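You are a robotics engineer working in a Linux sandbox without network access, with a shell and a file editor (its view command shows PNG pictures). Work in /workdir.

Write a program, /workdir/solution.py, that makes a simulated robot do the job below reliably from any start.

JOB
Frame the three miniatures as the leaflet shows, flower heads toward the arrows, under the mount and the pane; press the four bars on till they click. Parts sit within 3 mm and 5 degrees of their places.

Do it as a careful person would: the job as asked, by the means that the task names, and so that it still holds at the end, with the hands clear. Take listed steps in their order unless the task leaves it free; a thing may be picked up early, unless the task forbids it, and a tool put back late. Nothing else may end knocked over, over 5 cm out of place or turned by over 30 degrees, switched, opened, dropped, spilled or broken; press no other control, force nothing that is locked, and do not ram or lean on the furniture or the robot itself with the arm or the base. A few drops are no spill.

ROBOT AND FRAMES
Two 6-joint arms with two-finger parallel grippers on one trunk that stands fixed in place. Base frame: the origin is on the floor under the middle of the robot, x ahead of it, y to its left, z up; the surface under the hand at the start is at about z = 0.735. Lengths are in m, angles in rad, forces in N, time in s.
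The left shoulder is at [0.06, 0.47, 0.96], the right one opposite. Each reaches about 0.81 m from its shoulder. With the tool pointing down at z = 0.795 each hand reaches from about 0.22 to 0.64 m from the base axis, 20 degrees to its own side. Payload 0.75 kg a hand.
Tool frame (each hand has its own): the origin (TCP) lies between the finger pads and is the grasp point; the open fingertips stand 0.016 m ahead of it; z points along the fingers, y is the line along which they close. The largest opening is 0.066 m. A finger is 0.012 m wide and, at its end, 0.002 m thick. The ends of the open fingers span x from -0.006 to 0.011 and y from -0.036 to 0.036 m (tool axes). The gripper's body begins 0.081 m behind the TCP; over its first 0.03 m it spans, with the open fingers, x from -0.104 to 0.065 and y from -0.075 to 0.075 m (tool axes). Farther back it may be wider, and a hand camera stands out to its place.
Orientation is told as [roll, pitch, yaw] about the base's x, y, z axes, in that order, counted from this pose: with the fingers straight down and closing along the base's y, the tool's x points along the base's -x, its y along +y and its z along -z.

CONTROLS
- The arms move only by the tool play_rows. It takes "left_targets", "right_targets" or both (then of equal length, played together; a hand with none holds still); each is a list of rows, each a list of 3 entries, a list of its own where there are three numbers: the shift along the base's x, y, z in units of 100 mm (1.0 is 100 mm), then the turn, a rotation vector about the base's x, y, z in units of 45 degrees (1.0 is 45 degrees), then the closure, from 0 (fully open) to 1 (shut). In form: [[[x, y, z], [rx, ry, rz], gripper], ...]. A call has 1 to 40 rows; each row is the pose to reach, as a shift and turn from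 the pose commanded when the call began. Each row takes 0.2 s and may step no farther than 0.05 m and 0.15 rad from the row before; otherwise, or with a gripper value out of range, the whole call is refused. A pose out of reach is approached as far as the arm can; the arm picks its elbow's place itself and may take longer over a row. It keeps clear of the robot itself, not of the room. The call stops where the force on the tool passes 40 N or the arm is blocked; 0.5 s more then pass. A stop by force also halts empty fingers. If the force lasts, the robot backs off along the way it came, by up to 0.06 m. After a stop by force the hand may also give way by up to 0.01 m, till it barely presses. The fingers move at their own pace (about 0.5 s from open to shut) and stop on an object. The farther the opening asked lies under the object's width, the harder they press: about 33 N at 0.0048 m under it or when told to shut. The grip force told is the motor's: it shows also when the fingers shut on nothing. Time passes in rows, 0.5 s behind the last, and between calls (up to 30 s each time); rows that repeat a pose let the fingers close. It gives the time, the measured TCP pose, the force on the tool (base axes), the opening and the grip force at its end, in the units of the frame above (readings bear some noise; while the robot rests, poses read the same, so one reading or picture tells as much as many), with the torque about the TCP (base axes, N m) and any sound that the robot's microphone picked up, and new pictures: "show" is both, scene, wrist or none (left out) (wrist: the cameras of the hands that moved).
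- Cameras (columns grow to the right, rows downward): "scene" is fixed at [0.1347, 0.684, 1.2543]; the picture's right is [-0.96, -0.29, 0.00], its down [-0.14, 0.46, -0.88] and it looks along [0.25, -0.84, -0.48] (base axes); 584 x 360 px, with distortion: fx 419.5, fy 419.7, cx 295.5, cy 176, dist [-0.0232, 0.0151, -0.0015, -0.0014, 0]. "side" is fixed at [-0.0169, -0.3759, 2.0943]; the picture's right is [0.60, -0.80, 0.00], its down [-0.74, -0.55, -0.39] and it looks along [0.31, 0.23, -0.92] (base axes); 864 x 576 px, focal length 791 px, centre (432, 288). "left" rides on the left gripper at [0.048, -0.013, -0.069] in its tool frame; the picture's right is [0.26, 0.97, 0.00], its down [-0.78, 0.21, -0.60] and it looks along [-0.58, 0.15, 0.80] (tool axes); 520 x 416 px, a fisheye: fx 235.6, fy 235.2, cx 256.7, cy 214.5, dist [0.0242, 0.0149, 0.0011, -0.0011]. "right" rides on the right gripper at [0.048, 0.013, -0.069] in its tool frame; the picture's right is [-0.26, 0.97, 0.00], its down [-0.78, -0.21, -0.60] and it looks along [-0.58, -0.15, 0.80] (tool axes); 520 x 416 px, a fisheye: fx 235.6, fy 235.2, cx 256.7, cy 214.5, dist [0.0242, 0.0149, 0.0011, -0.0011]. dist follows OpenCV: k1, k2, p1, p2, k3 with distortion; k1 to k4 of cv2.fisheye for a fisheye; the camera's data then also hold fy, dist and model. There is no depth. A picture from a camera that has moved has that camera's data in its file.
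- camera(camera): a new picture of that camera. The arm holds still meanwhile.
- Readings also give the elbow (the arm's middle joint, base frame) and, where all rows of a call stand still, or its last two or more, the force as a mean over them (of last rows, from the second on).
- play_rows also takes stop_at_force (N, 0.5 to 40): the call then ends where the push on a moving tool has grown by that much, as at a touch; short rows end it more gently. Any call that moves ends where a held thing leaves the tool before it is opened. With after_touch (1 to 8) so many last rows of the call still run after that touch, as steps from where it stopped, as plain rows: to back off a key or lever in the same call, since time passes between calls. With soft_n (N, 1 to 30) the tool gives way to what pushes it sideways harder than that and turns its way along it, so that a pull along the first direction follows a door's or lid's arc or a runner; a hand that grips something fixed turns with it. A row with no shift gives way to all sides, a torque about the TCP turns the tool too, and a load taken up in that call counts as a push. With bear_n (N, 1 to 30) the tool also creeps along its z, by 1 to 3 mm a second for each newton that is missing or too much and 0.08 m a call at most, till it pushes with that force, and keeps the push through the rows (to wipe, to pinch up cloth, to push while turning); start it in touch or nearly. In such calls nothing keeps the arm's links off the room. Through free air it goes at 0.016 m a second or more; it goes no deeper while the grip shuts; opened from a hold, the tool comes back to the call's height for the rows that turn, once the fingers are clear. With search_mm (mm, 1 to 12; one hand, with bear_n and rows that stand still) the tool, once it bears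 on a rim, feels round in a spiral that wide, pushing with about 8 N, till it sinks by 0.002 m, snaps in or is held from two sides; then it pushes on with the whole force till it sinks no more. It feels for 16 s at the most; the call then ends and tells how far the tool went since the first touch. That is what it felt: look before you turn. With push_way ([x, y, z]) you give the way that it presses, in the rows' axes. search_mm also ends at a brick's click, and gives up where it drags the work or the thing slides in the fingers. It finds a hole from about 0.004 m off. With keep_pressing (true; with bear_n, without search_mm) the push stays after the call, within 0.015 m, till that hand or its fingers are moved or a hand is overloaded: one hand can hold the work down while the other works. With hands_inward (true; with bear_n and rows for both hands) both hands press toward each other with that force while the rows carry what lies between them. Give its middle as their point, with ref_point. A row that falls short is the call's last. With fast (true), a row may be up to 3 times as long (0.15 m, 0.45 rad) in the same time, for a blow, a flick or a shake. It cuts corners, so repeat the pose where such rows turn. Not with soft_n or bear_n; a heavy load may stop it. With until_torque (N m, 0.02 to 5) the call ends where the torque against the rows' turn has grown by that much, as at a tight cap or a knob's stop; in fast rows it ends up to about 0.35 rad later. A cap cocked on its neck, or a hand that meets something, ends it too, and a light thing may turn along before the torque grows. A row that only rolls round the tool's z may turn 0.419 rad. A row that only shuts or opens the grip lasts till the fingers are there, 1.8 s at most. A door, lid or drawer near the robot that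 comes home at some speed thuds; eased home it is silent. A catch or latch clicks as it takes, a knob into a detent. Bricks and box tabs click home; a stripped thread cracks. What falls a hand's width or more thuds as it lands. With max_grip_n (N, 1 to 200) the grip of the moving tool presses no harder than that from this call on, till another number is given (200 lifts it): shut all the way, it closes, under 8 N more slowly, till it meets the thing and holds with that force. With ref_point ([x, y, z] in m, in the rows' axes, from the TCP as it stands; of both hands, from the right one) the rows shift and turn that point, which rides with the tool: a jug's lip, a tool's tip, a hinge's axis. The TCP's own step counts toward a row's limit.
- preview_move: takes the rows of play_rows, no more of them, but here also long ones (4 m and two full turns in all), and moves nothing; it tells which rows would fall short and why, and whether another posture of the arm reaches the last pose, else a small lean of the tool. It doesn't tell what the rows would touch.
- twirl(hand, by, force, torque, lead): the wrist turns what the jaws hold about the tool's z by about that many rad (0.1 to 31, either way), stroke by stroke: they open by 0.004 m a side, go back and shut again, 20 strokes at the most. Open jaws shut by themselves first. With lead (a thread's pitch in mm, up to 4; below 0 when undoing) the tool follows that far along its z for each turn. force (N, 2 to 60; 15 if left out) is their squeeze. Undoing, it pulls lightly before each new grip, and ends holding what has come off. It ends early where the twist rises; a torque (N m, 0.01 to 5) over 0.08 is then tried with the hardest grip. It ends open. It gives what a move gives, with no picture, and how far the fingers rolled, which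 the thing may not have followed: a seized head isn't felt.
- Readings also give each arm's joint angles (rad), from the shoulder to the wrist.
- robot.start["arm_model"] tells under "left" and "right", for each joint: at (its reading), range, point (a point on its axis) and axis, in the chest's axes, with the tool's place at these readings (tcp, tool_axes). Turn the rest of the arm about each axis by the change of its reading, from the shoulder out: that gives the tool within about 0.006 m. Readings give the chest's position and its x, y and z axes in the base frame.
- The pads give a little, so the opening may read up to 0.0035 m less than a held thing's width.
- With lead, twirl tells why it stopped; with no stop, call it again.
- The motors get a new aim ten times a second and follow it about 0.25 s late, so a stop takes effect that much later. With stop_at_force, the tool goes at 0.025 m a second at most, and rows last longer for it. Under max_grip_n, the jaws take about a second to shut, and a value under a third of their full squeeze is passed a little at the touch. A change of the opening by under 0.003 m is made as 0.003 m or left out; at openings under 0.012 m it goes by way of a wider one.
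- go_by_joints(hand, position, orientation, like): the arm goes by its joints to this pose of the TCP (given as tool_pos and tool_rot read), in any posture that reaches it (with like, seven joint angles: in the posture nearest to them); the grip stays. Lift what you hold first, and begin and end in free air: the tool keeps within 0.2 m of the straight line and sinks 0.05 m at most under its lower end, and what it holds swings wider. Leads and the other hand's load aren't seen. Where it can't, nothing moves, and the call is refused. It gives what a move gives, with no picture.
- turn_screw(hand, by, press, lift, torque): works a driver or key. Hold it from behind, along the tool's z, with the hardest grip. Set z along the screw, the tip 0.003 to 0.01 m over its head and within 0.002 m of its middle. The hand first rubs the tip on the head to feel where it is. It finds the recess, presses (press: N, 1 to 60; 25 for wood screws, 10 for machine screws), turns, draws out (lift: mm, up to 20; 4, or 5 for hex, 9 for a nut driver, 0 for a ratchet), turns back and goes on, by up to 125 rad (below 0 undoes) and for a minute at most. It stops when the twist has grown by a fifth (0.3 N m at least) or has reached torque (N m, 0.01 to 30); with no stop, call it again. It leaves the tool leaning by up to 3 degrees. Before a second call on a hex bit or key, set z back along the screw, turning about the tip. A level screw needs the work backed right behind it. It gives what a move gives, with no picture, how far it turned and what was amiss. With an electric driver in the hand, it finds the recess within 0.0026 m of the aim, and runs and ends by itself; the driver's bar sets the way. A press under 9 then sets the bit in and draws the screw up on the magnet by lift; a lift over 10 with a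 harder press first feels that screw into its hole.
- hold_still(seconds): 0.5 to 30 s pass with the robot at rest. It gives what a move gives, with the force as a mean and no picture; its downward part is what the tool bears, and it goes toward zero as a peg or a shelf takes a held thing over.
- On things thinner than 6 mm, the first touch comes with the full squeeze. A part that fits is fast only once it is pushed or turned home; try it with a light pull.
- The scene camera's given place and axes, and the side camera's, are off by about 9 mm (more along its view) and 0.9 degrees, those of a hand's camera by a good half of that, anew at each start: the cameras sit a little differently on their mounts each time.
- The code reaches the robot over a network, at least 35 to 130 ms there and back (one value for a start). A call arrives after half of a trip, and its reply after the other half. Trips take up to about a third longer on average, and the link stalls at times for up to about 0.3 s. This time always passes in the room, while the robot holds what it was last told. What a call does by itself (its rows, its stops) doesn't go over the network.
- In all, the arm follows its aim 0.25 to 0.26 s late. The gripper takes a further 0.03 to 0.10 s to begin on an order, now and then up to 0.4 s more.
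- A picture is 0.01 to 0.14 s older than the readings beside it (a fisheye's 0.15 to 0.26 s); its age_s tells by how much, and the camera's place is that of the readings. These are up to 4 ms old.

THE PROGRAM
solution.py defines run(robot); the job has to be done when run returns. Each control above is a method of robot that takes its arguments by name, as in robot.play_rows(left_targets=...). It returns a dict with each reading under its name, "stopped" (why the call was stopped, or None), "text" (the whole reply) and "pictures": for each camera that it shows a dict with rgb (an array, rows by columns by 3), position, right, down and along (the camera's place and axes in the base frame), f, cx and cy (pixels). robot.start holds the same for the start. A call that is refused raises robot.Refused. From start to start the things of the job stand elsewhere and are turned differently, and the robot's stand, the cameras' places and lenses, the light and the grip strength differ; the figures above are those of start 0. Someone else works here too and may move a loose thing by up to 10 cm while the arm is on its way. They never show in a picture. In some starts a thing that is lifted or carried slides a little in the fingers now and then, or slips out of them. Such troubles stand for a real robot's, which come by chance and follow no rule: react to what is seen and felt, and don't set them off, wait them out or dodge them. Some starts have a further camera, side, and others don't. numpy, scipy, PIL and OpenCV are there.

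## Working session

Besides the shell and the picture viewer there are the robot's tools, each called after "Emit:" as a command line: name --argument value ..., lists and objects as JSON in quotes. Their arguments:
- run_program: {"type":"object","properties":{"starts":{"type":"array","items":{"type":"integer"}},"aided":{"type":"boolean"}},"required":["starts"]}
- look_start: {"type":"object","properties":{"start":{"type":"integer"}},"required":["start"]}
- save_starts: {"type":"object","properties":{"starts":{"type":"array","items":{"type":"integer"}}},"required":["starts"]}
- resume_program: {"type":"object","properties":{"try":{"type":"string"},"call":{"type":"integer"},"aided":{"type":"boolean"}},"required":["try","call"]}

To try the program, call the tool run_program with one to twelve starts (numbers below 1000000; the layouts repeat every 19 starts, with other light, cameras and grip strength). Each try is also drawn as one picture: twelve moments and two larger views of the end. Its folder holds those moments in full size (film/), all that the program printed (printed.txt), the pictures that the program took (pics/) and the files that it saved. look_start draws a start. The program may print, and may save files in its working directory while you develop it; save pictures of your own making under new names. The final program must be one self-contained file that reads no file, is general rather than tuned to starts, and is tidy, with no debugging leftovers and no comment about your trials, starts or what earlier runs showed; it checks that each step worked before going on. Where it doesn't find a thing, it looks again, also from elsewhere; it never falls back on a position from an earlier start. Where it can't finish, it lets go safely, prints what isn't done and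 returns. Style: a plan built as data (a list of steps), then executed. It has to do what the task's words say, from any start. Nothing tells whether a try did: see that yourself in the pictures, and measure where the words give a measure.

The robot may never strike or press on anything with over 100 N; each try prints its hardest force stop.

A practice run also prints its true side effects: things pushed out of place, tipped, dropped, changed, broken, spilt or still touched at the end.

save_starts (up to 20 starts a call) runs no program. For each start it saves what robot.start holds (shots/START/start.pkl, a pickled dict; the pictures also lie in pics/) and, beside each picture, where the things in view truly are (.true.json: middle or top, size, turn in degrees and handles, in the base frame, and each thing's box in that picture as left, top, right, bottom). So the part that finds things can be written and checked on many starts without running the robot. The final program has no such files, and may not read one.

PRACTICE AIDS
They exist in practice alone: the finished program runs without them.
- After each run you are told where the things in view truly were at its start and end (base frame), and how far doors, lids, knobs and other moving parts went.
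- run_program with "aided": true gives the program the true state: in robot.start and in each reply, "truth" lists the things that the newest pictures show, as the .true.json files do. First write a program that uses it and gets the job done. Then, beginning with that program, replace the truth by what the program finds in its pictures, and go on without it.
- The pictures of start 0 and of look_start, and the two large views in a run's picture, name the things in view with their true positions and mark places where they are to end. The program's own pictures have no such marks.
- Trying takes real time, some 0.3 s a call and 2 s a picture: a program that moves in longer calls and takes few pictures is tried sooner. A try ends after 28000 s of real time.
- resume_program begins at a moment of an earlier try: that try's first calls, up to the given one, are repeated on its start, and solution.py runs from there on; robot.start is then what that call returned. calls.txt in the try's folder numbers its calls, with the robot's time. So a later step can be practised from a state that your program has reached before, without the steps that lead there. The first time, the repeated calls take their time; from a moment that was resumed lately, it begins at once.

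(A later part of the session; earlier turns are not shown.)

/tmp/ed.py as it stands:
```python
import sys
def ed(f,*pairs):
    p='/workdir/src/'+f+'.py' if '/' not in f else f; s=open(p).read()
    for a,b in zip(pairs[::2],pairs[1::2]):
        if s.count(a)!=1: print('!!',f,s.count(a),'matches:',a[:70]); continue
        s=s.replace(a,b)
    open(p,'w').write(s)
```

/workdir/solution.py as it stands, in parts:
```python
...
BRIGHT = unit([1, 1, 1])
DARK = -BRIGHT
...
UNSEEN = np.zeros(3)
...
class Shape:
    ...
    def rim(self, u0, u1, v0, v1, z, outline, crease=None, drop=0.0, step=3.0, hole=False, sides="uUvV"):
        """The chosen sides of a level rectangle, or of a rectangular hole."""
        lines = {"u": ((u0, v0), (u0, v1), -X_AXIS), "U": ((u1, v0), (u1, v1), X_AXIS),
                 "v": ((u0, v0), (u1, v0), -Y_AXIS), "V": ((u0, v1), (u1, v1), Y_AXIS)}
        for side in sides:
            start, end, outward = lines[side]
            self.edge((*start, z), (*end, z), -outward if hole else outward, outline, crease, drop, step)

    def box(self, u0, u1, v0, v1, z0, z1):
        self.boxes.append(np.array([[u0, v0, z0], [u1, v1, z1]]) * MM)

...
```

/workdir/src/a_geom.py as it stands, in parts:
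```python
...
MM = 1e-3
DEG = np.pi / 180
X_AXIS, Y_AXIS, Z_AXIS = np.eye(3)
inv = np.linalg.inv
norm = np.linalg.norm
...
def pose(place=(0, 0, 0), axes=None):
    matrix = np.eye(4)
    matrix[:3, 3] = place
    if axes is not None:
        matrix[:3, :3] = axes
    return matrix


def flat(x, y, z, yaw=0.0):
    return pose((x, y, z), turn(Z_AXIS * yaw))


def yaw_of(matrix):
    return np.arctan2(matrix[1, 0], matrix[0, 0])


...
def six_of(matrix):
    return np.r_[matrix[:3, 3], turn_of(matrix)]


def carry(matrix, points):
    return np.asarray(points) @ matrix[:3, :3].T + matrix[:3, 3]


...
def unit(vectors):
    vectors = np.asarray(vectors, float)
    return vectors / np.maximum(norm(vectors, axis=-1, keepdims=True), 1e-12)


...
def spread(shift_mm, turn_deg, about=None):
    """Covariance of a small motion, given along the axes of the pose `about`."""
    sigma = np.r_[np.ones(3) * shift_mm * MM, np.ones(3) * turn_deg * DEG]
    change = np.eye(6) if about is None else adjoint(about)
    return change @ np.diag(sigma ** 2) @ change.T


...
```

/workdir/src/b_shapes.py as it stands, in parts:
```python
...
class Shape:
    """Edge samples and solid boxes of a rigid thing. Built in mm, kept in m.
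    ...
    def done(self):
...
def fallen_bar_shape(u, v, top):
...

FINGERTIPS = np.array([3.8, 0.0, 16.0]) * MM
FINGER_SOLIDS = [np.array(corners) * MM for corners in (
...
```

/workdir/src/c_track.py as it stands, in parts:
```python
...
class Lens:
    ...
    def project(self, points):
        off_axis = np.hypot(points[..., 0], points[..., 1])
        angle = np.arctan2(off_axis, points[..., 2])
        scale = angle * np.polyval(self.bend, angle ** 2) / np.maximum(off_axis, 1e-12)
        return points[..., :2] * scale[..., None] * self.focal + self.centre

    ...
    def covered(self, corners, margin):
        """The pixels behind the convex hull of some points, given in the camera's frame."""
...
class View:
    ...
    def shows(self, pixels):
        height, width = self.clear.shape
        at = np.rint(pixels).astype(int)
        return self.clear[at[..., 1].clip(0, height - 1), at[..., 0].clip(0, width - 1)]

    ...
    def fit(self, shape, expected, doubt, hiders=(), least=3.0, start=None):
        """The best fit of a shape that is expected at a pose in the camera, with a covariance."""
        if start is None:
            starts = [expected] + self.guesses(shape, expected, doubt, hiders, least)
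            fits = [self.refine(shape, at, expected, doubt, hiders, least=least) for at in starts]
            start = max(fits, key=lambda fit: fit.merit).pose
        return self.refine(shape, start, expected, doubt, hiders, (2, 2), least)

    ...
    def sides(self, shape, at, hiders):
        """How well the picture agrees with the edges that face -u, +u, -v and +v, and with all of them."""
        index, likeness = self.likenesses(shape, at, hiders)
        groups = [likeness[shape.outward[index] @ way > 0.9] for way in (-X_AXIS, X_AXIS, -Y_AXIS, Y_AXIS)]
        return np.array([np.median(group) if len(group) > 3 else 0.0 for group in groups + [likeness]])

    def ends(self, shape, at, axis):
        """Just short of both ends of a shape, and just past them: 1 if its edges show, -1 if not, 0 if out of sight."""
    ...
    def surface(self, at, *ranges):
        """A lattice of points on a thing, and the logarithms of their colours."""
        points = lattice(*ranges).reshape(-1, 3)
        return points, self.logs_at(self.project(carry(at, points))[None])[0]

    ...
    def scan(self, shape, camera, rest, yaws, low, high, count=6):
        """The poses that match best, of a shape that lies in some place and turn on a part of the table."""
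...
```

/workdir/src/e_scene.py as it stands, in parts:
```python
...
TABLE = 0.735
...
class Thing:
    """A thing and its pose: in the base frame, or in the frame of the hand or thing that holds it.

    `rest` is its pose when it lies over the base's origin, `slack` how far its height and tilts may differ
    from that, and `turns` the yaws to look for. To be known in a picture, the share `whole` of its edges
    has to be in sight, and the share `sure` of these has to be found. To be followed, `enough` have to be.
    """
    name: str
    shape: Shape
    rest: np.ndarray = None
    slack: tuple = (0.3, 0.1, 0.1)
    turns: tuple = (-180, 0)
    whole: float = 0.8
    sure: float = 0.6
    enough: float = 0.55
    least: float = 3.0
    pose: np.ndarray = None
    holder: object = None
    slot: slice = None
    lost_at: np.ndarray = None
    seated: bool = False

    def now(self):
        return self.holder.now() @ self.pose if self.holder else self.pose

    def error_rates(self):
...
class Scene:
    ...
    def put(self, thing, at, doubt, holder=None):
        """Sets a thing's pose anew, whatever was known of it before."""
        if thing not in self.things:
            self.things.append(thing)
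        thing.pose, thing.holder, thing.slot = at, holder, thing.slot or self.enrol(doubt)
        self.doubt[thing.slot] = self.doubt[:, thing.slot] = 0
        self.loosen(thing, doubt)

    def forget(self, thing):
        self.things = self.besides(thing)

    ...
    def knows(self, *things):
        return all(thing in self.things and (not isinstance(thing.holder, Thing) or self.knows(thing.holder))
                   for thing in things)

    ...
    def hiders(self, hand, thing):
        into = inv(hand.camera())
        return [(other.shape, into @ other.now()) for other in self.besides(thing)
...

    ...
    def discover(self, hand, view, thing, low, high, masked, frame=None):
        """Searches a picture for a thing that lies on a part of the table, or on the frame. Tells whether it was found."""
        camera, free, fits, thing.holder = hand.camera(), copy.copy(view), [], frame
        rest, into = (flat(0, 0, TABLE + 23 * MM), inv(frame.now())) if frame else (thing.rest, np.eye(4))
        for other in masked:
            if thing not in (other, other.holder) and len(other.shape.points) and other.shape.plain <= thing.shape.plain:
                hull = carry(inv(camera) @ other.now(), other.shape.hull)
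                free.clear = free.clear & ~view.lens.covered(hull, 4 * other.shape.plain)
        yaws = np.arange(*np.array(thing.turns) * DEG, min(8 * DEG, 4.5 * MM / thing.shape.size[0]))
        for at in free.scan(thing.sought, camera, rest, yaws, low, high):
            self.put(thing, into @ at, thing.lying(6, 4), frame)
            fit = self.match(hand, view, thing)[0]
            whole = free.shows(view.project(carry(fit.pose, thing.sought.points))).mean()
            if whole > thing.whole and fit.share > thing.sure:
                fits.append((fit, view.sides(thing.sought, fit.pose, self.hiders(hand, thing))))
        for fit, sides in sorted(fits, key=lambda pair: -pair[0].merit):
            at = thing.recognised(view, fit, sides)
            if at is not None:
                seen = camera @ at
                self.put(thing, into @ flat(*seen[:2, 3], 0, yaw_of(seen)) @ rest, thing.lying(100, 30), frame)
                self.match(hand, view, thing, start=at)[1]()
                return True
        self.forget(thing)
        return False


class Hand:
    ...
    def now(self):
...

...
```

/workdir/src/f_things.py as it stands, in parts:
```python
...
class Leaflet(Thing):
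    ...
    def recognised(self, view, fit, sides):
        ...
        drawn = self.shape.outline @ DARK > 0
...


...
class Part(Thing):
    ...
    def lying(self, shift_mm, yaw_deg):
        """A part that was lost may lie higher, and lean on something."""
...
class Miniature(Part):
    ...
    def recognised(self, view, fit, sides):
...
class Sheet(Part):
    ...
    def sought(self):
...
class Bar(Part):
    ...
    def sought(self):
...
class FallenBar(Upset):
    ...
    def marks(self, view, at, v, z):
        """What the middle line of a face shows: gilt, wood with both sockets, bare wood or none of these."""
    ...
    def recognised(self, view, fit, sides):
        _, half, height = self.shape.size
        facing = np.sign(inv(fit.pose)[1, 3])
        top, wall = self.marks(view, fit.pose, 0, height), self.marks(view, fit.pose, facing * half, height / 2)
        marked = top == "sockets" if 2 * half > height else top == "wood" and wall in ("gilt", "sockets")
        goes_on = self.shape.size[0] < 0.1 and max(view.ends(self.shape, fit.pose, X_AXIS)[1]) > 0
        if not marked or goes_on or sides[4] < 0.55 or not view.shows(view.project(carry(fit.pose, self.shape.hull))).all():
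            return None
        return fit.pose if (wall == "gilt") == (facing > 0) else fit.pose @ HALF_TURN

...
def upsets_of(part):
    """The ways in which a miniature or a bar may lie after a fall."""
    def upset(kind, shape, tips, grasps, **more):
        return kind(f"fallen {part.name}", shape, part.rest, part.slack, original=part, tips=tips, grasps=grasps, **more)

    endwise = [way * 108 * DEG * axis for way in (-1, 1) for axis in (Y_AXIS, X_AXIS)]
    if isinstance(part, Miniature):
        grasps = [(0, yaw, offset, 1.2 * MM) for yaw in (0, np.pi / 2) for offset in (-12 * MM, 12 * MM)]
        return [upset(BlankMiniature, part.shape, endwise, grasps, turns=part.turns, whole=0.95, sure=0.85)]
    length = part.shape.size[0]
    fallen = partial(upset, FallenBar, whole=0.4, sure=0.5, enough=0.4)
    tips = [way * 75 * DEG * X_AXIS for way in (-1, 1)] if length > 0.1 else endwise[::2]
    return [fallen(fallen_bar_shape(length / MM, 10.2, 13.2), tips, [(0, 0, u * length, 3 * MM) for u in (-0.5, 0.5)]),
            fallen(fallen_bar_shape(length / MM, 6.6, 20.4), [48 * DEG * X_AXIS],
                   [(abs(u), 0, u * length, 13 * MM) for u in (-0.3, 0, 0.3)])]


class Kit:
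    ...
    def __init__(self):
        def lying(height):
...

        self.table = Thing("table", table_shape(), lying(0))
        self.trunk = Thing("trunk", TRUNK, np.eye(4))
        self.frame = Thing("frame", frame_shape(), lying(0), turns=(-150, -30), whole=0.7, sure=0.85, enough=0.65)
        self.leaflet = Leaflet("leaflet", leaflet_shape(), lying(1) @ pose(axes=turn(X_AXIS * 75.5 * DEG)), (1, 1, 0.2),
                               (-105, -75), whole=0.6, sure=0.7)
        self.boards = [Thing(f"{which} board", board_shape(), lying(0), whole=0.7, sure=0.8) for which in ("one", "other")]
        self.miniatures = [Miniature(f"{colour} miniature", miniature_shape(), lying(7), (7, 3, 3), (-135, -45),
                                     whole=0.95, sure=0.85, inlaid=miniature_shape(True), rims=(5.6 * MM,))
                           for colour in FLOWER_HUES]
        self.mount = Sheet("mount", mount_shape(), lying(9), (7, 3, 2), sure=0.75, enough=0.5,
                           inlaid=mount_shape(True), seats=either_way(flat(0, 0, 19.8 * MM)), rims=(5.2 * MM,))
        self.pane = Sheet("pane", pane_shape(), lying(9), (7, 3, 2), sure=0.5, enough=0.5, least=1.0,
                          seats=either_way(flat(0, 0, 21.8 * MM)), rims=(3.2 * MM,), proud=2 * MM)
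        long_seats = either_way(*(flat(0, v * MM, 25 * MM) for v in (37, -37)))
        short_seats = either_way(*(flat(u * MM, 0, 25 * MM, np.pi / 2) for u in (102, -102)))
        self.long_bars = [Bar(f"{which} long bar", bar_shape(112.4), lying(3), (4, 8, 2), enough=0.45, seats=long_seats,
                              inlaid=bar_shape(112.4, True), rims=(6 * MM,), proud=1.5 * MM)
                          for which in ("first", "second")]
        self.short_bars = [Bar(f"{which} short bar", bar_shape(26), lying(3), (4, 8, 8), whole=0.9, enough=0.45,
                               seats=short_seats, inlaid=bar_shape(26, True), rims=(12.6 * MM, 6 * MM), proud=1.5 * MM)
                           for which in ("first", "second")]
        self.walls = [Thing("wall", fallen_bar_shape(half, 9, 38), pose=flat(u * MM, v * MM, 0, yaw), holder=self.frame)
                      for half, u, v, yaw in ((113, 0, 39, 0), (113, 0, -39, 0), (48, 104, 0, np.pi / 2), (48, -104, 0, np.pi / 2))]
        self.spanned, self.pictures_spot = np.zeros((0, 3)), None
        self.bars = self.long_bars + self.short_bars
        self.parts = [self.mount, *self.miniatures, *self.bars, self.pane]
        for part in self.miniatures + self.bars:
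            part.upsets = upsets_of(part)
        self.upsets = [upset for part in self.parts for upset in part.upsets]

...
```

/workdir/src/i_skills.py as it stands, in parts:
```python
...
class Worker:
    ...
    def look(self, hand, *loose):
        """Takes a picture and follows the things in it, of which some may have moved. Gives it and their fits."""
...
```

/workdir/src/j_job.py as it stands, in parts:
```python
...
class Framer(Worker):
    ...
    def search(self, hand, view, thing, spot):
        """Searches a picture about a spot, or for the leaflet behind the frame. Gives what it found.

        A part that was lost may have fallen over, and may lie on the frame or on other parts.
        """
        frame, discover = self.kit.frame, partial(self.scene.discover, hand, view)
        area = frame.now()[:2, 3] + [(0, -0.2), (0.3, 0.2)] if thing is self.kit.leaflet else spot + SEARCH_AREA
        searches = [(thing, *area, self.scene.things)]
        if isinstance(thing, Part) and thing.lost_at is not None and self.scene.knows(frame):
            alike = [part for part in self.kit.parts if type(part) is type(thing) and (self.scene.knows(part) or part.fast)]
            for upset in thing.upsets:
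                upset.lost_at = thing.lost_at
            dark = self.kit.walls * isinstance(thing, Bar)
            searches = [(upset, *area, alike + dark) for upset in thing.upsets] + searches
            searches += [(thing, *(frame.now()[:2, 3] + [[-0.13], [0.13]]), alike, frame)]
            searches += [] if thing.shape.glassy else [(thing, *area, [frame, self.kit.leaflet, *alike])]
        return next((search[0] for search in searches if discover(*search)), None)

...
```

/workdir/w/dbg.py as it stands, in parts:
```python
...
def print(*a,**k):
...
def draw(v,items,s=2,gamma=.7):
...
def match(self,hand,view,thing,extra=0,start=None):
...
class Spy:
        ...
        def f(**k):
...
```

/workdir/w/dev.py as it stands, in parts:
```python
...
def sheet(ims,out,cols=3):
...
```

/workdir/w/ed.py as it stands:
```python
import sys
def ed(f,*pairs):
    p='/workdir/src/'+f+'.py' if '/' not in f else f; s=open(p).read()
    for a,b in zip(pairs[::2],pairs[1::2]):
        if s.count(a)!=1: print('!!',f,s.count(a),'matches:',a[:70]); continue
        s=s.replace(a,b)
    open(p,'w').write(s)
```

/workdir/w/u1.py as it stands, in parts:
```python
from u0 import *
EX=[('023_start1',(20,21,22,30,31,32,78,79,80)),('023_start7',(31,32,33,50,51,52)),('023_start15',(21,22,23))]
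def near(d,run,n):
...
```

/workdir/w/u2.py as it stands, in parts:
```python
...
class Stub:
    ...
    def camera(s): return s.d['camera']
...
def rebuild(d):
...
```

```bash
cd /workdir/w; export OMP_NUM_THREADS=1 OPENBLAS_NUM_THREADS=1
cat > u3.py <<'E'
import sys; A=sys.argv[1:]; from u2 import *
def dbg(run,n,which):
    _,name,tr,ok=rec(run,n); d=look(run,n); F,h,T=rebuild(d); p=T[name]; F.scene.forget(p); p.lost_at=np.eye(4); view=d['view']
    tool=d['tool']; spot=(tool[:3,3]+tool[:3,2]*(TABLE-tool[2,3])/tool[2,2])[:2]
    th=p.upsets[which] if which>=0 else p; th.lost_at=p.lost_at
    key=name.split()[-2:][0]; c=[t for t in tr if key in t['name'] and 'board' not in t['name'] and (which<0 or t['tilt']>45)]
    t=min(c,key=lambda t:norm(np.array(t['centre'][:2])-spot)); print(run,n,name,t['centre'],t['yaw'],t['tilt'])
    masked=[q for q in F.kit.parts if type(q) is type(p) and F.scene.knows(q)]+F.kit.walls*isinstance(p,Bar)
    free=copy.copy(view); camera=h.camera()
    for o in masked: free.clear=free.clear&~view.lens.covered(carry(inv(camera)@o.now(),o.shape.hull),0)
    yaws = np.arange(*np.array(th.turns) * DEG, min(8 * DEG, 4.5 * MM / th.shape.size[0])); its=[]
    for at in free.scan(th.sought,camera,th.rest,yaws,*(spot+SEARCH_AREA)):
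        F.scene.put(th,at,th.lying(6,4)); fit=F.scene.match(h,view,th)[0]; whole=free.shows(view.project(carry(fit.pose,th.sought.points))).mean()
        off=(carry(camera@fit.pose,th.shape.hull.mean(0))-t['centre'])*1e3; sides=view.sides(th.sought,fit.pose,F.scene.hiders(h,th))
        if norm(off)<60:
            s=''
            if isinstance(th,FallenBar):
                _,half,height=th.shape.size; fc=np.sign(inv(fit.pose)[1,3]); s=(th.marks(view,fit.pose,0,height),th.marks(view,fit.pose,fc*half,height/2),view.ends(th.shape,fit.pose,X_AXIS))
            print('  ',((at[:3,3]-t['centre'])*1e3).round(),off.round(),'yaw %.0f whole %.2f share %.2f'%(yaw_of(camera@fit.pose)/DEG,whole,fit.share),sides,s,th.recognised(view,fit,sides) is not None); its.append((th.sought,fit.pose))
    im=draw(free,its[:1],3); px=view.project(carry(inv(camera),np.array(t['centre'])))*3; k=360 if th.shape.size[0]>.1 else 150
    return cv2.resize(cv2.getRectSubPix(im,(2*k,2*k),tuple(map(float,px))),(400,400),interpolation=cv2.INTER_AREA)
sheet([dbg('023_start'+a.split(':')[0],int(a.split(':')[1]),int(a.split(':')[2])) for a in A],'a.png',4)
E
python3 u3.py 7:31:0 7:33:0 7:136:-1 1:20:1 1:21:1 1:22:1 1:31:1 1:78:1 1:79:1 15:21:0 15:22:0 15:23:0
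```

```text
023_start7 31 first long bar [0.489, 0.026, 0.768] -85.0 156
   [  8.  35. -30.] [  8.  29. -12.] yaw -88 whole 0.53 share 0.71 [ 0.    0.34  0.92 -0.46  0.79] ('wood', 'wood', ([-1, 1], [-1, 1])) False
023_start7 33 first long bar [0.489, 0.026, 0.768] -85.0 156
023_start7 136 purple miniature [0.411, 0.394, 0.755] -86.0 1
   [ -0.  12. -13.] [-0.  7. -3.] yaw -86 whole 0.94 share 1.00 [1. 1. 1. 1. 1.]  True
023_start1 20 first long bar [0.425, -0.081, 0.771] 79.0 90
023_start1 21 first long bar [0.425, -0.081, 0.771] 79.0 90
   [  3. -51. -33.] [ -0. -53. -14.] yaw -101 whole 0.33 share 0.71 [ 0.1  -0.05  0.98  0.95  0.96] ('wood', 'wood', ([1, 1], [1, 1])) False
023_start1 22 first long bar [0.425, -0.081, 0.771] 79.0 90
023_start1 31 second long bar [0.425, -0.081, 0.771] 78.0 90
023_start1 78 second short bar [0.28, -0.117, 0.745] 134.0 90
   [ 2. -4. -7.] [ 2. -3. -1.] yaw -135 whole 1.00 share 0.88 [0.98 0.96 0.29 0.95 0.88] ('wood', 'wood', ([1, 1], [-1, -1])) False
023_start1 79 second short bar [0.28, -0.117, 0.745] 134.0 90
   [ 1. -5. -7.] [ 1. -4.  2.] yaw -137 whole 1.00 share 0.98 [0.97 0.93 0.51 0.92 0.91] ('wood', 'wood', ([1, 1], [-1, -1])) False
023_start15 21 first long bar [0.349, -0.078, 0.746] -61.0 178
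023_start15 22 first long bar [0.349, -0.078, 0.746] -61.0 178
023_start15 23 first long bar [0.349, -0.078, 0.746] -61.0 178
   [ 10. -55.  -8.] [ 17. -53.   4.] yaw -176 whole 0.98 share 0.61 [ 0.34  0.    0.61 -0.04  0.27] ('gilt', 'wood', ([-1, -1], [-1, -1])) False
```

View /workdir/w/a.png

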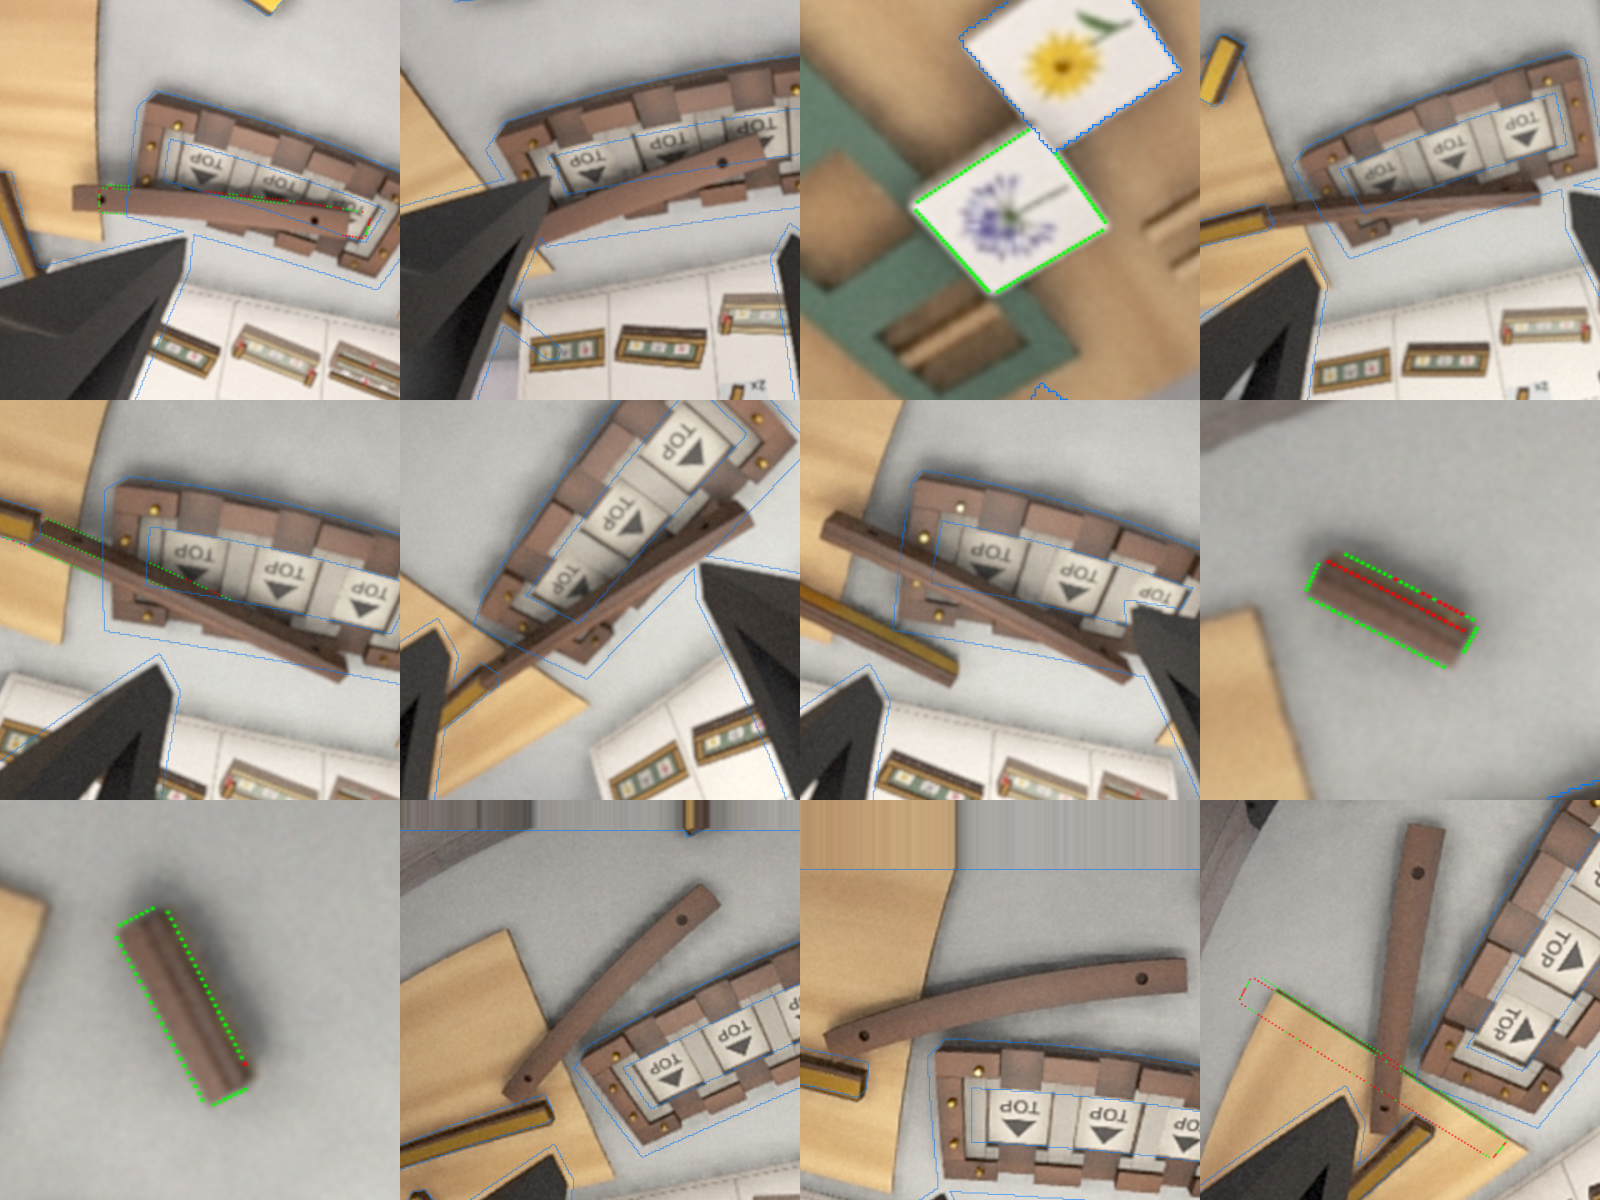

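```bash
cd /workdir/w; export OMP_NUM_THREADS=1 OPENBLAS_NUM_THREADS=1
python3 - <<'E'
from ed import ed
ed('b_shapes','''FINGERTIPS = np''','''def fallen_bar_sketch(u, v=11.0, middle=8.0):
    """About the outline of a fallen bar from any side."""
    shape = Shape()
    shape.rim(-u, u, -v, v, middle, BROWN, sides="vV")
    shape.rim(-u, u, -v, v, middle, BROWN, sides="uU", step=1.2)
    return shape.done()


FINGERTIPS = np''')
ed('e_scene','''    least: float = 3.0
''','''    least: float = 3.0
    sketch: Shape = None
''','free.scan(thing.sought,','free.scan(thing.sketch or thing.sought,',
'''from that, and `turns` the yaws to look for. To be known in a picture, the share `whole` of its edges
    has to be in sight, and the share `sure` of these has to be found. To be followed, `enough` have to be.
''','''from that, and `turns` the yaws to look for, with a `sketch` in place of its shape if it has one. To be known
    in a picture, the share `whole` of its edges has to be in sight, and the share `sure` of these has to be
    found. To be followed, `enough` have to be.
''')
ed('f_things','FallenBar, whole=0.4,','FallenBar, sketch=fallen_bar_sketch(length / MM), whole=0.4,','fallen_bar_shape(half, 9, 38)','fallen_bar_shape(half, 8, 25)',
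'''whole=0.95, sure=0.85, inlaid''','''whole=0.8, sure=0.8, inlaid''','''turns=part.turns, whole=0.95, sure=0.85)''','''turns=part.turns, sure=0.8)''',
'''        marked = top == "sockets" if 2 * half > height else top == "wood" and wall in ("gilt", "sockets")
''','''        marked = top == ("sockets" if 2 * half > height else "wood")
''')
ed('j_job','''            searches = [(upset, *area, alike + dark) for upset in thing.upsets] + searches
''','''            searches = [(upset, *area, alike + dark, on) for on in (None, frame) for upset in thing.upsets] + searches
''')
ed('/workdir/w/u3.py','free.scan(th.sought,camera,th.rest,','free.scan(th.sketch or th.sought,camera,flat(0,0,TABLE+.023) if t["centre"][2]>.76 else th.rest,',"view.ends(th.shape,fit.pose,X_AXIS))","view.ends(th.shape,fit.pose,X_AXIS),*[np.median(-np.diff(view.surface(fit.pose,np.linspace(-.02,.02,20),[fc*half],[z*height])[1]),0) for z in(.25,.5,.75,1)])")
E
python3 u3.py 7:31:0 7:33:0 7:136:-1 1:20:1 1:21:1 1:22:1 1:31:1 1:78:1 1:79:1 15:21:0 15:22:0 15:23:0 1:80:1 7:50:1 7:32:0
```

```text
023_start7 31 first long bar [0.489, 0.026, 0.768] -85.0 156
   [ -4.  -5. -10.] [2. 0. 4.] yaw -80 whole 0.61 share 0.67 [0.86 0.96 0.38 0.91 0.71] ('sockets', 'wood', ([-1, 1], [-1, -1]), array([0.19, 0.13], dtype=float32), array([0.23, 0.14], dtype=float32), array([0.25, 0.14], dtype=float32), array([0.27, 0.15], dtype=float32)) True
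023_start7 33 first long bar [0.489, 0.026, 0.768] -85.0 156
023_start7 136 purple miniature [0.411, 0.394, 0.755] -86.0 1
   [ -0.  12. -13.] [-0.  7. -3.] yaw -86 whole 0.94 share 1.00 [1. 1. 1. 1. 1.]  True
023_start1 20 first long bar [0.425, -0.081, 0.771] 79.0 90
023_start1 21 first long bar [0.425, -0.081, 0.771] 79.0 90
023_start1 22 first long bar [0.425, -0.081, 0.771] 79.0 90
023_start1 31 second long bar [0.425, -0.081, 0.771] 78.0 90
023_start1 78 second short bar [0.28, -0.117, 0.745] 134.0 90
   [-1. -4. -7.] [ 2. -3. -1.] yaw -135 whole 1.00 share 0.84 [0.98 0.96 0.28 0.95 0.88] ('wood', 'wood', ([1, 1], [-1, -1]), array([0.13, 0.19], dtype=float32), array([0.17, 0.25], dtype=float32), array([0.22, 0.28], dtype=float32), array([0.25, 0.26], dtype=float32)) True
   [ -6. -22.  -7.] [ -6. -19.   1.] yaw -85 whole 1.00 share 0.43 [-0.02  0.68  0.22  0.31  0.34] (None, 'wood', ([1, -1], [-1, -1]), array([0.09, 0.12], dtype=float32), array([0.11, 0.12], dtype=float32), array([0.12, 0.12], dtype=float32), array([0.12, 0.11], dtype=float32)) False
023_start1 79 second short bar [0.28, -0.117, 0.745] 134.0 90
   [-1. -2. -7.] [-1.  0.  3.] yaw -135 whole 1.00 share 0.88 [0.95 0.94 0.45 0.92 0.83] ('wood', None, ([1, 1], [-1, -1]), array([0.01, 0.03], dtype=float32), array([0.06, 0.11], dtype=float32), array([0.18, 0.24], dtype=float32), array([0.23, 0.17], dtype=float32)) True
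   [ -9. -23.  -7.] [ -3. -21.   5.] yaw -84 whole 1.00 share 0.41 [0.46 0.5  0.15 0.17 0.22] (None, 'wood', ([1, -1], [-1, -1]), array([0.11, 0.11], dtype=float32), array([0.1 , 0.12], dtype=float32), array([0.06, 0.08], dtype=float32), array([0.03, 0.05], dtype=float32)) False
023_start15 21 first long bar [0.349, -0.078, 0.746] -61.0 178
   [-6. -2. -8.] [-3. -6. 25.] yaw -62 whole 0.95 share 0.62 [ 0.91 -0.91  0.74  0.72  0.74] ('sockets', None, ([1, -1], [-1, -1]), array([0.03, 0.04], dtype=float32), array([0.06, 0.06], dtype=float32), array([0.13, 0.09], dtype=float32), array([0.21, 0.13], dtype=float32)) True
023_start15 22 first long bar [0.349, -0.078, 0.746] -61.0 178
   [-6. -2. -8.] [ -2. -11.  23.] yaw -62 whole 0.91 share 0.69 [0.95 0.53 0.91 0.75 0.88] ('sockets', None, ([1, -1], [-1, 1]), array([0.02, 0.03], dtype=float32), array([0.05, 0.04], dtype=float32), array([0.14, 0.08], dtype=float32), array([0.2 , 0.12], dtype=float32)) True
023_start15 23 first long bar [0.349, -0.078, 0.746] -61.0 178
   [-2. -3. -8.] [-1. -2.  2.] yaw -62 whole 0.99 share 0.85 [0.82 0.87 0.76 0.82 0.79] ('sockets', 'wood', ([1, 1], [-1, 1]), array([0.16, 0.11], dtype=float32), array([0.18, 0.12], dtype=float32), array([0.21, 0.13], dtype=float32), array([0.23, 0.15], dtype=float32)) True
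   [ 10. -27.  -8.] [ 11. -25.  -3.] yaw -62 whole 0.91 share 0.67 [ 0.43 -0.44  0.74  0.45  0.69] ('wood', 'wood', ([1, 1], [1, 1]), array([0.18, 0.12], dtype=float32), array([0.21, 0.14], dtype=float32), array([0.25, 0.16], dtype=float32), array([0.29, 0.18], dtype=float32)) False
   [-18.  25.  -8.] [-17.  26.  -5.] yaw -62 whole 0.95 share 0.59 [ 0.   -0.08  0.71  0.05  0.47] ('wood', 'wood', ([-1, 1], [0, 1]), array([0.15, 0.11], dtype=float32), array([0.19, 0.12], dtype=float32), array([0.22, 0.14], dtype=float32), array([0.25, 0.15], dtype=float32)) False
023_start1 80 second short bar [0.28, -0.117, 0.745] 134.0 90
   [-1. -2. -7.] [ 1. -3. -1.] yaw -138 whole 1.00 share 0.97 [0.99 0.98 0.54 0.95 0.84] ('wood', 'gilt', ([1, 1], [-1, -1]), array([0.15, 0.24], dtype=float32), array([0.2 , 0.37], dtype=float32), array([0.24, 0.36], dtype=float32), array([0.25, 0.22], dtype=float32)) True
   [ -7. -23.  -7.] [ -6. -24.  -7.] yaw -85 whole 1.00 share 0.43 [0.56 0.82 0.36 0.22 0.37] (None, 'wood', ([1, -1], [-1, -1]), array([0.22, 0.16], dtype=float32), array([0.23, 0.15], dtype=float32), array([0.22, 0.13], dtype=float32), array([0.14, 0.12], dtype=float32)) False
023_start7 50 second long bar [0.619, -0.264, 0.749] 131.0 88
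   [ 12.   4. -11.] [ 7.  6. -1.] yaw -50 whole 1.00 share 0.98 [1.   0.99 0.68 0.99 0.9 ] ('wood', 'gilt', ([1, 1], [-1, -1]), array([0.31, 0.68], dtype=float32), array([0.34, 0.92], dtype=float32), array([0.35, 0.68], dtype=float32), array([0.39, 0.32], dtype=float32)) True
   [ -8.  12. -11.] [-6. 13. -9.] yaw -48 whole 1.00 share 0.73 [0.06 0.01 0.1  0.3  0.23] ('gilt', None, ([-1, -1], [-1, -1]), array([0.07, 0.05], dtype=float32), array([0.07, 0.04], dtype=float32), array([0.14, 0.13], dtype=float32), array([0.31, 0.65], dtype=float32)) False
   [ 28. -16. -11.] [ 27. -17.  -1.] yaw -49 whole 1.00 share 0.84 [-0.03  0.03  0.46  0.99  0.78] ('wood', 'gilt', ([1, -1], [1, -1]), array([0.3 , 0.63], dtype=float32), array([0.34, 0.87], dtype=float32), array([0.35, 0.66], dtype=float32), array([0.4 , 0.31], dtype=float32)) True
   [-12.  32. -11.] [-14.  31.  -0.] yaw -50 whole 1.00 share 0.84 [0.04 0.33 0.54 0.99 0.8 ] ('wood', 'gilt', ([-1, 1], [-1, 1]), array([0.35, 0.73], dtype=float32), array([0.38, 1.  ], dtype=float32), array([0.38, 0.72], dtype=float32), array([0.4 , 0.32], dtype=float32)) True
   [-32.  44. -11.] [-25.  49.  -5.] yaw -50 whole 1.00 share 0.70 [0.07 0.99 0.59 0.99 0.75] ('wood', 'gilt', ([-1, 1], [-1, 1]), array([0.52, 1.12], dtype=float32), array([0.5, 0.9], dtype=float32), array([0.4 , 0.28], dtype=float32), array([0.41, 0.28], dtype=float32)) True
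023_start7 32 first long bar [0.489, 0.026, 0.768] -85.0 156
   [ -7.   8. -10.] [-1. 11.  4.] yaw -88 whole 0.66 share 0.60 [0.87 0.98 0.67 0.72 0.78] ('sockets', 'wood', ([-1, -1], [-1, -1]), array([0.1 , 0.09], dtype=float32), array([0.15, 0.11], dtype=float32), array([0.22, 0.13], dtype=float32), array([0.26, 0.14], dtype=float32)) True
```

```bash
cd /workdir/w; export OMP_NUM_THREADS=1 OPENBLAS_NUM_THREADS=1
cat > u4.py <<'E'
from u1 import *
def shp(u,v,top,bottom,outl,crease):
    shape, step = Shape(firm=0.55), 3 if u > 50 else 2
    shape.box(-u, u, -v, v, 0, top)
    for sides, spacing in (("vV", step), ("uU", 1.5)):
        shape.rim(-u, u, -v, v, 0, UNSEEN, bottom, sides=sides, step=spacing)
        shape.rim(-u, u, -v, v, top, outl, crease, top, sides=sides, step=spacing)
    return shape.done()
RED=unit([.4,-1,-1]); RED2=unit([1,-.6,-.6]); LIT=unit([1,.5,.4])
V=dict(a=(DARK,BROWN,BRIGHT),b=(BROWN,BROWN,BRIGHT),c=(BROWN,BROWN,UNSEEN),d=(RED,RED,UNSEEN),e=(RED,BROWN,LIT),f=(RED,RED,LIT))
bias={'023_start1':(1,-3,0),'023_start7':(4,5,0),'023_start15':(-1,-3,0)}
for run,ns in EX:
    for n in ns:
        d=look(run,n); name,t=near(d,run,n); v=d['view']; u=112.4 if 'long' in name else 26; s='%s %d t%d'%(run[9:],n,t['tilt'])
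        w,h=(6.6,20.4) if t['tilt']<135 else (10.2,13.2)
        at=inv(d['camera'])@pose(np.array(bias[run])*MM)@flat(*t['centre'][:2],t['centre'][2]-h/2e3,t['yaw']*DEG+(u<50)*np.pi/2)
        for k,c in V.items():
            sh=shp(u,w,h,*c); f=v.fit(sh,at,spread([6,6,9],[17,7,4])); e=carry(inv(at)@f.pose,[0,0,h/2e3])*1e3-[0,0,h/2]
            s+=' |%s %3.0f %3.0f %3.0f r%3.0f %.2f'%(k,*e,six_of(inv(at)@f.pose)[3]/DEG,f.share)
        print(s,flush=True)
E
python3 u4.py
```

```text
1 20 t90 |a   1  -2  -2 r  1 0.77 |b   1  -2  -2 r  1 0.77 |c  -1   8  -6 r-11 0.76 |d  -1   8  -5 r-13 0.71 |e   1  -2  -2 r  1 0.76 |f   1  -2  -4 r  1 0.76
1 21 t90 |a  -2  -2  -2 r  1 0.75 |b  -2  -2  -2 r  1 0.76 |c  -1   7  -6 r-11 0.72 |d  -2   7  -6 r-14 0.68 |e  -2  -2  -2 r  1 0.74 |f   2  -4  -7 r  2 0.72
1 22 t90 |a   2  -3  -4 r  2 0.75 |b   2  -3  -4 r  2 0.75 |c  -1   8  -5 r-11 0.73 |d  -0   7  -6 r-10 0.71 |e   2  -3  -4 r  2 0.75 |f   2  -3  -5 r  2 0.75
1 30 t90 |a   0  -2  -1 r  1 0.78 |b   0  -2  -1 r  1 0.78 |c  -4   8  -4 r-13 0.75 |d  -2   7  -6 r-12 0.68 |e   0  -2  -1 r  1 0.78 |f   0  -2  -1 r  1 0.79
1 31 t90 |a  -1  -3  -4 r  2 0.77 |b  -1  -3  -4 r  2 0.78 |c   2   6 -12 r  0 0.73 |d   2   7  -9 r -2 0.71 |e  -1  -3  -4 r  2 0.77 |f  -1  -3  -4 r  2 0.77
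1 32 t90 |a   0   1   0 r -2 0.87 |b   0   1   0 r -2 0.88 |c   0   0   1 r -1 0.84 |d   0   0   1 r -0 0.84 |e   0   1   0 r -2 0.87 |f   0   1   0 r -2 0.87
1 78 t90 |a  -0   0   0 r  1 0.80 |b  -0   0   0 r  1 0.81 |c  -0   0   0 r  1 0.95 |d  -0   0   1 r  1 0.98 |e  -0   0   0 r  1 0.81 |f  -0   0   0 r  1 0.82
1 79 t90 |a  -0  -2   0 r-20 0.80 |b  -0  -3   1 r-21 0.86 |c  -0   1   0 r  8 0.97 |d  -0   1   0 r  7 0.95 |e  -0  -2  -0 r-19 0.81 |f  -1  -2  -0 r-19 0.78
1 80 t90 |a   0   1  -4 r -3 0.96 |b   0   1  -4 r -3 0.99 |c  -0  -0   0 r -0 0.98 |d  -0  -0   0 r -0 1.00 |e   0   1  -4 r -3 0.99 |f   0   1  -4 r -3 0.99
7 31 t156 |a   0  -2   2 r 19 0.66 |b   0  -2   2 r 19 0.66 |c   0  -1   2 r 15 0.52 |d  -0  -1   2 r 16 0.54 |e   0  -1   2 r 19 0.67 |f   0  -1   2 r 19 0.69
7 32 t156 |a  -1  -0   1 r 21 0.63 |b  -1  -0   1 r 21 0.65 |c   2   1  -0 r 16 0.53 |d   2   1  -0 r 16 0.56 |e  -1  -0   1 r 21 0.67 |f   3  -2   4 r 22 0.62
7 33 t156 |a  -1  -4  -2 r -2 0.52 |b  -1  -4  -2 r -2 0.52 |c  -1   0  -0 r -0 0.48 |d  -1   0  -1 r -1 0.53 |e  -1  -4  -2 r -2 0.52 |f  -5  -4   6 r 20 0.65
7 50 t88 |a  -1  -3   0 r  4 0.98 |b  -1  -3  -0 r  4 0.98 |c   4  -1   3 r  2 0.97 |d  -1  -3   0 r  3 0.99 |e  -1  -3  -0 r  4 0.98 |f  -1  -3  -0 r  4 0.98
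7 51 t88 |a  -1  -2   1 r  2 0.99 |b  -1  -2   1 r  2 0.99 |c  -1  -2   1 r  2 0.99 |d  -1  -2   1 r  2 0.99 |e  -1  -2   1 r  2 1.00 |f  -1  -2   1 r  2 1.00
7 52 t88 |a  -2  -3  -2 r  5 0.95 |b  -1  -3  -2 r  5 0.97 |c   1  -3   0 r  4 0.99 |d   1  -3   0 r  3 0.99 |e  -1  -4  -2 r  5 0.97 |f  -2  -4  -2 r  5 0.97
15 21 t178 |a  -0  -0   3 r -7 0.76 |b  -0  -0   3 r -7 0.78 |c  -0  -0   3 r -8 0.74 |d  -0  -0   3 r -8 0.81 |e  -0  -0   3 r -7 0.84 |f  -0  -0   3 r -7 0.85
15 22 t178 |a   2   0   2 r -4 0.87 |b   2   0   2 r -4 0.88 |c   0   0   0 r -7 0.82 |d   0   0   0 r -7 0.86 |e   2   0   2 r -3 0.89 |f   2   0   2 r -3 0.90
15 23 t178 |a  -1   1   2 r  4 0.85 |b  -4   1   4 r  3 0.84 |c  -1   1   2 r  4 0.86 |d  -1   1   2 r  4 0.89 |e  -1   1   2 r  4 0.88 |f  -1   1   2 r  4 0.89
```

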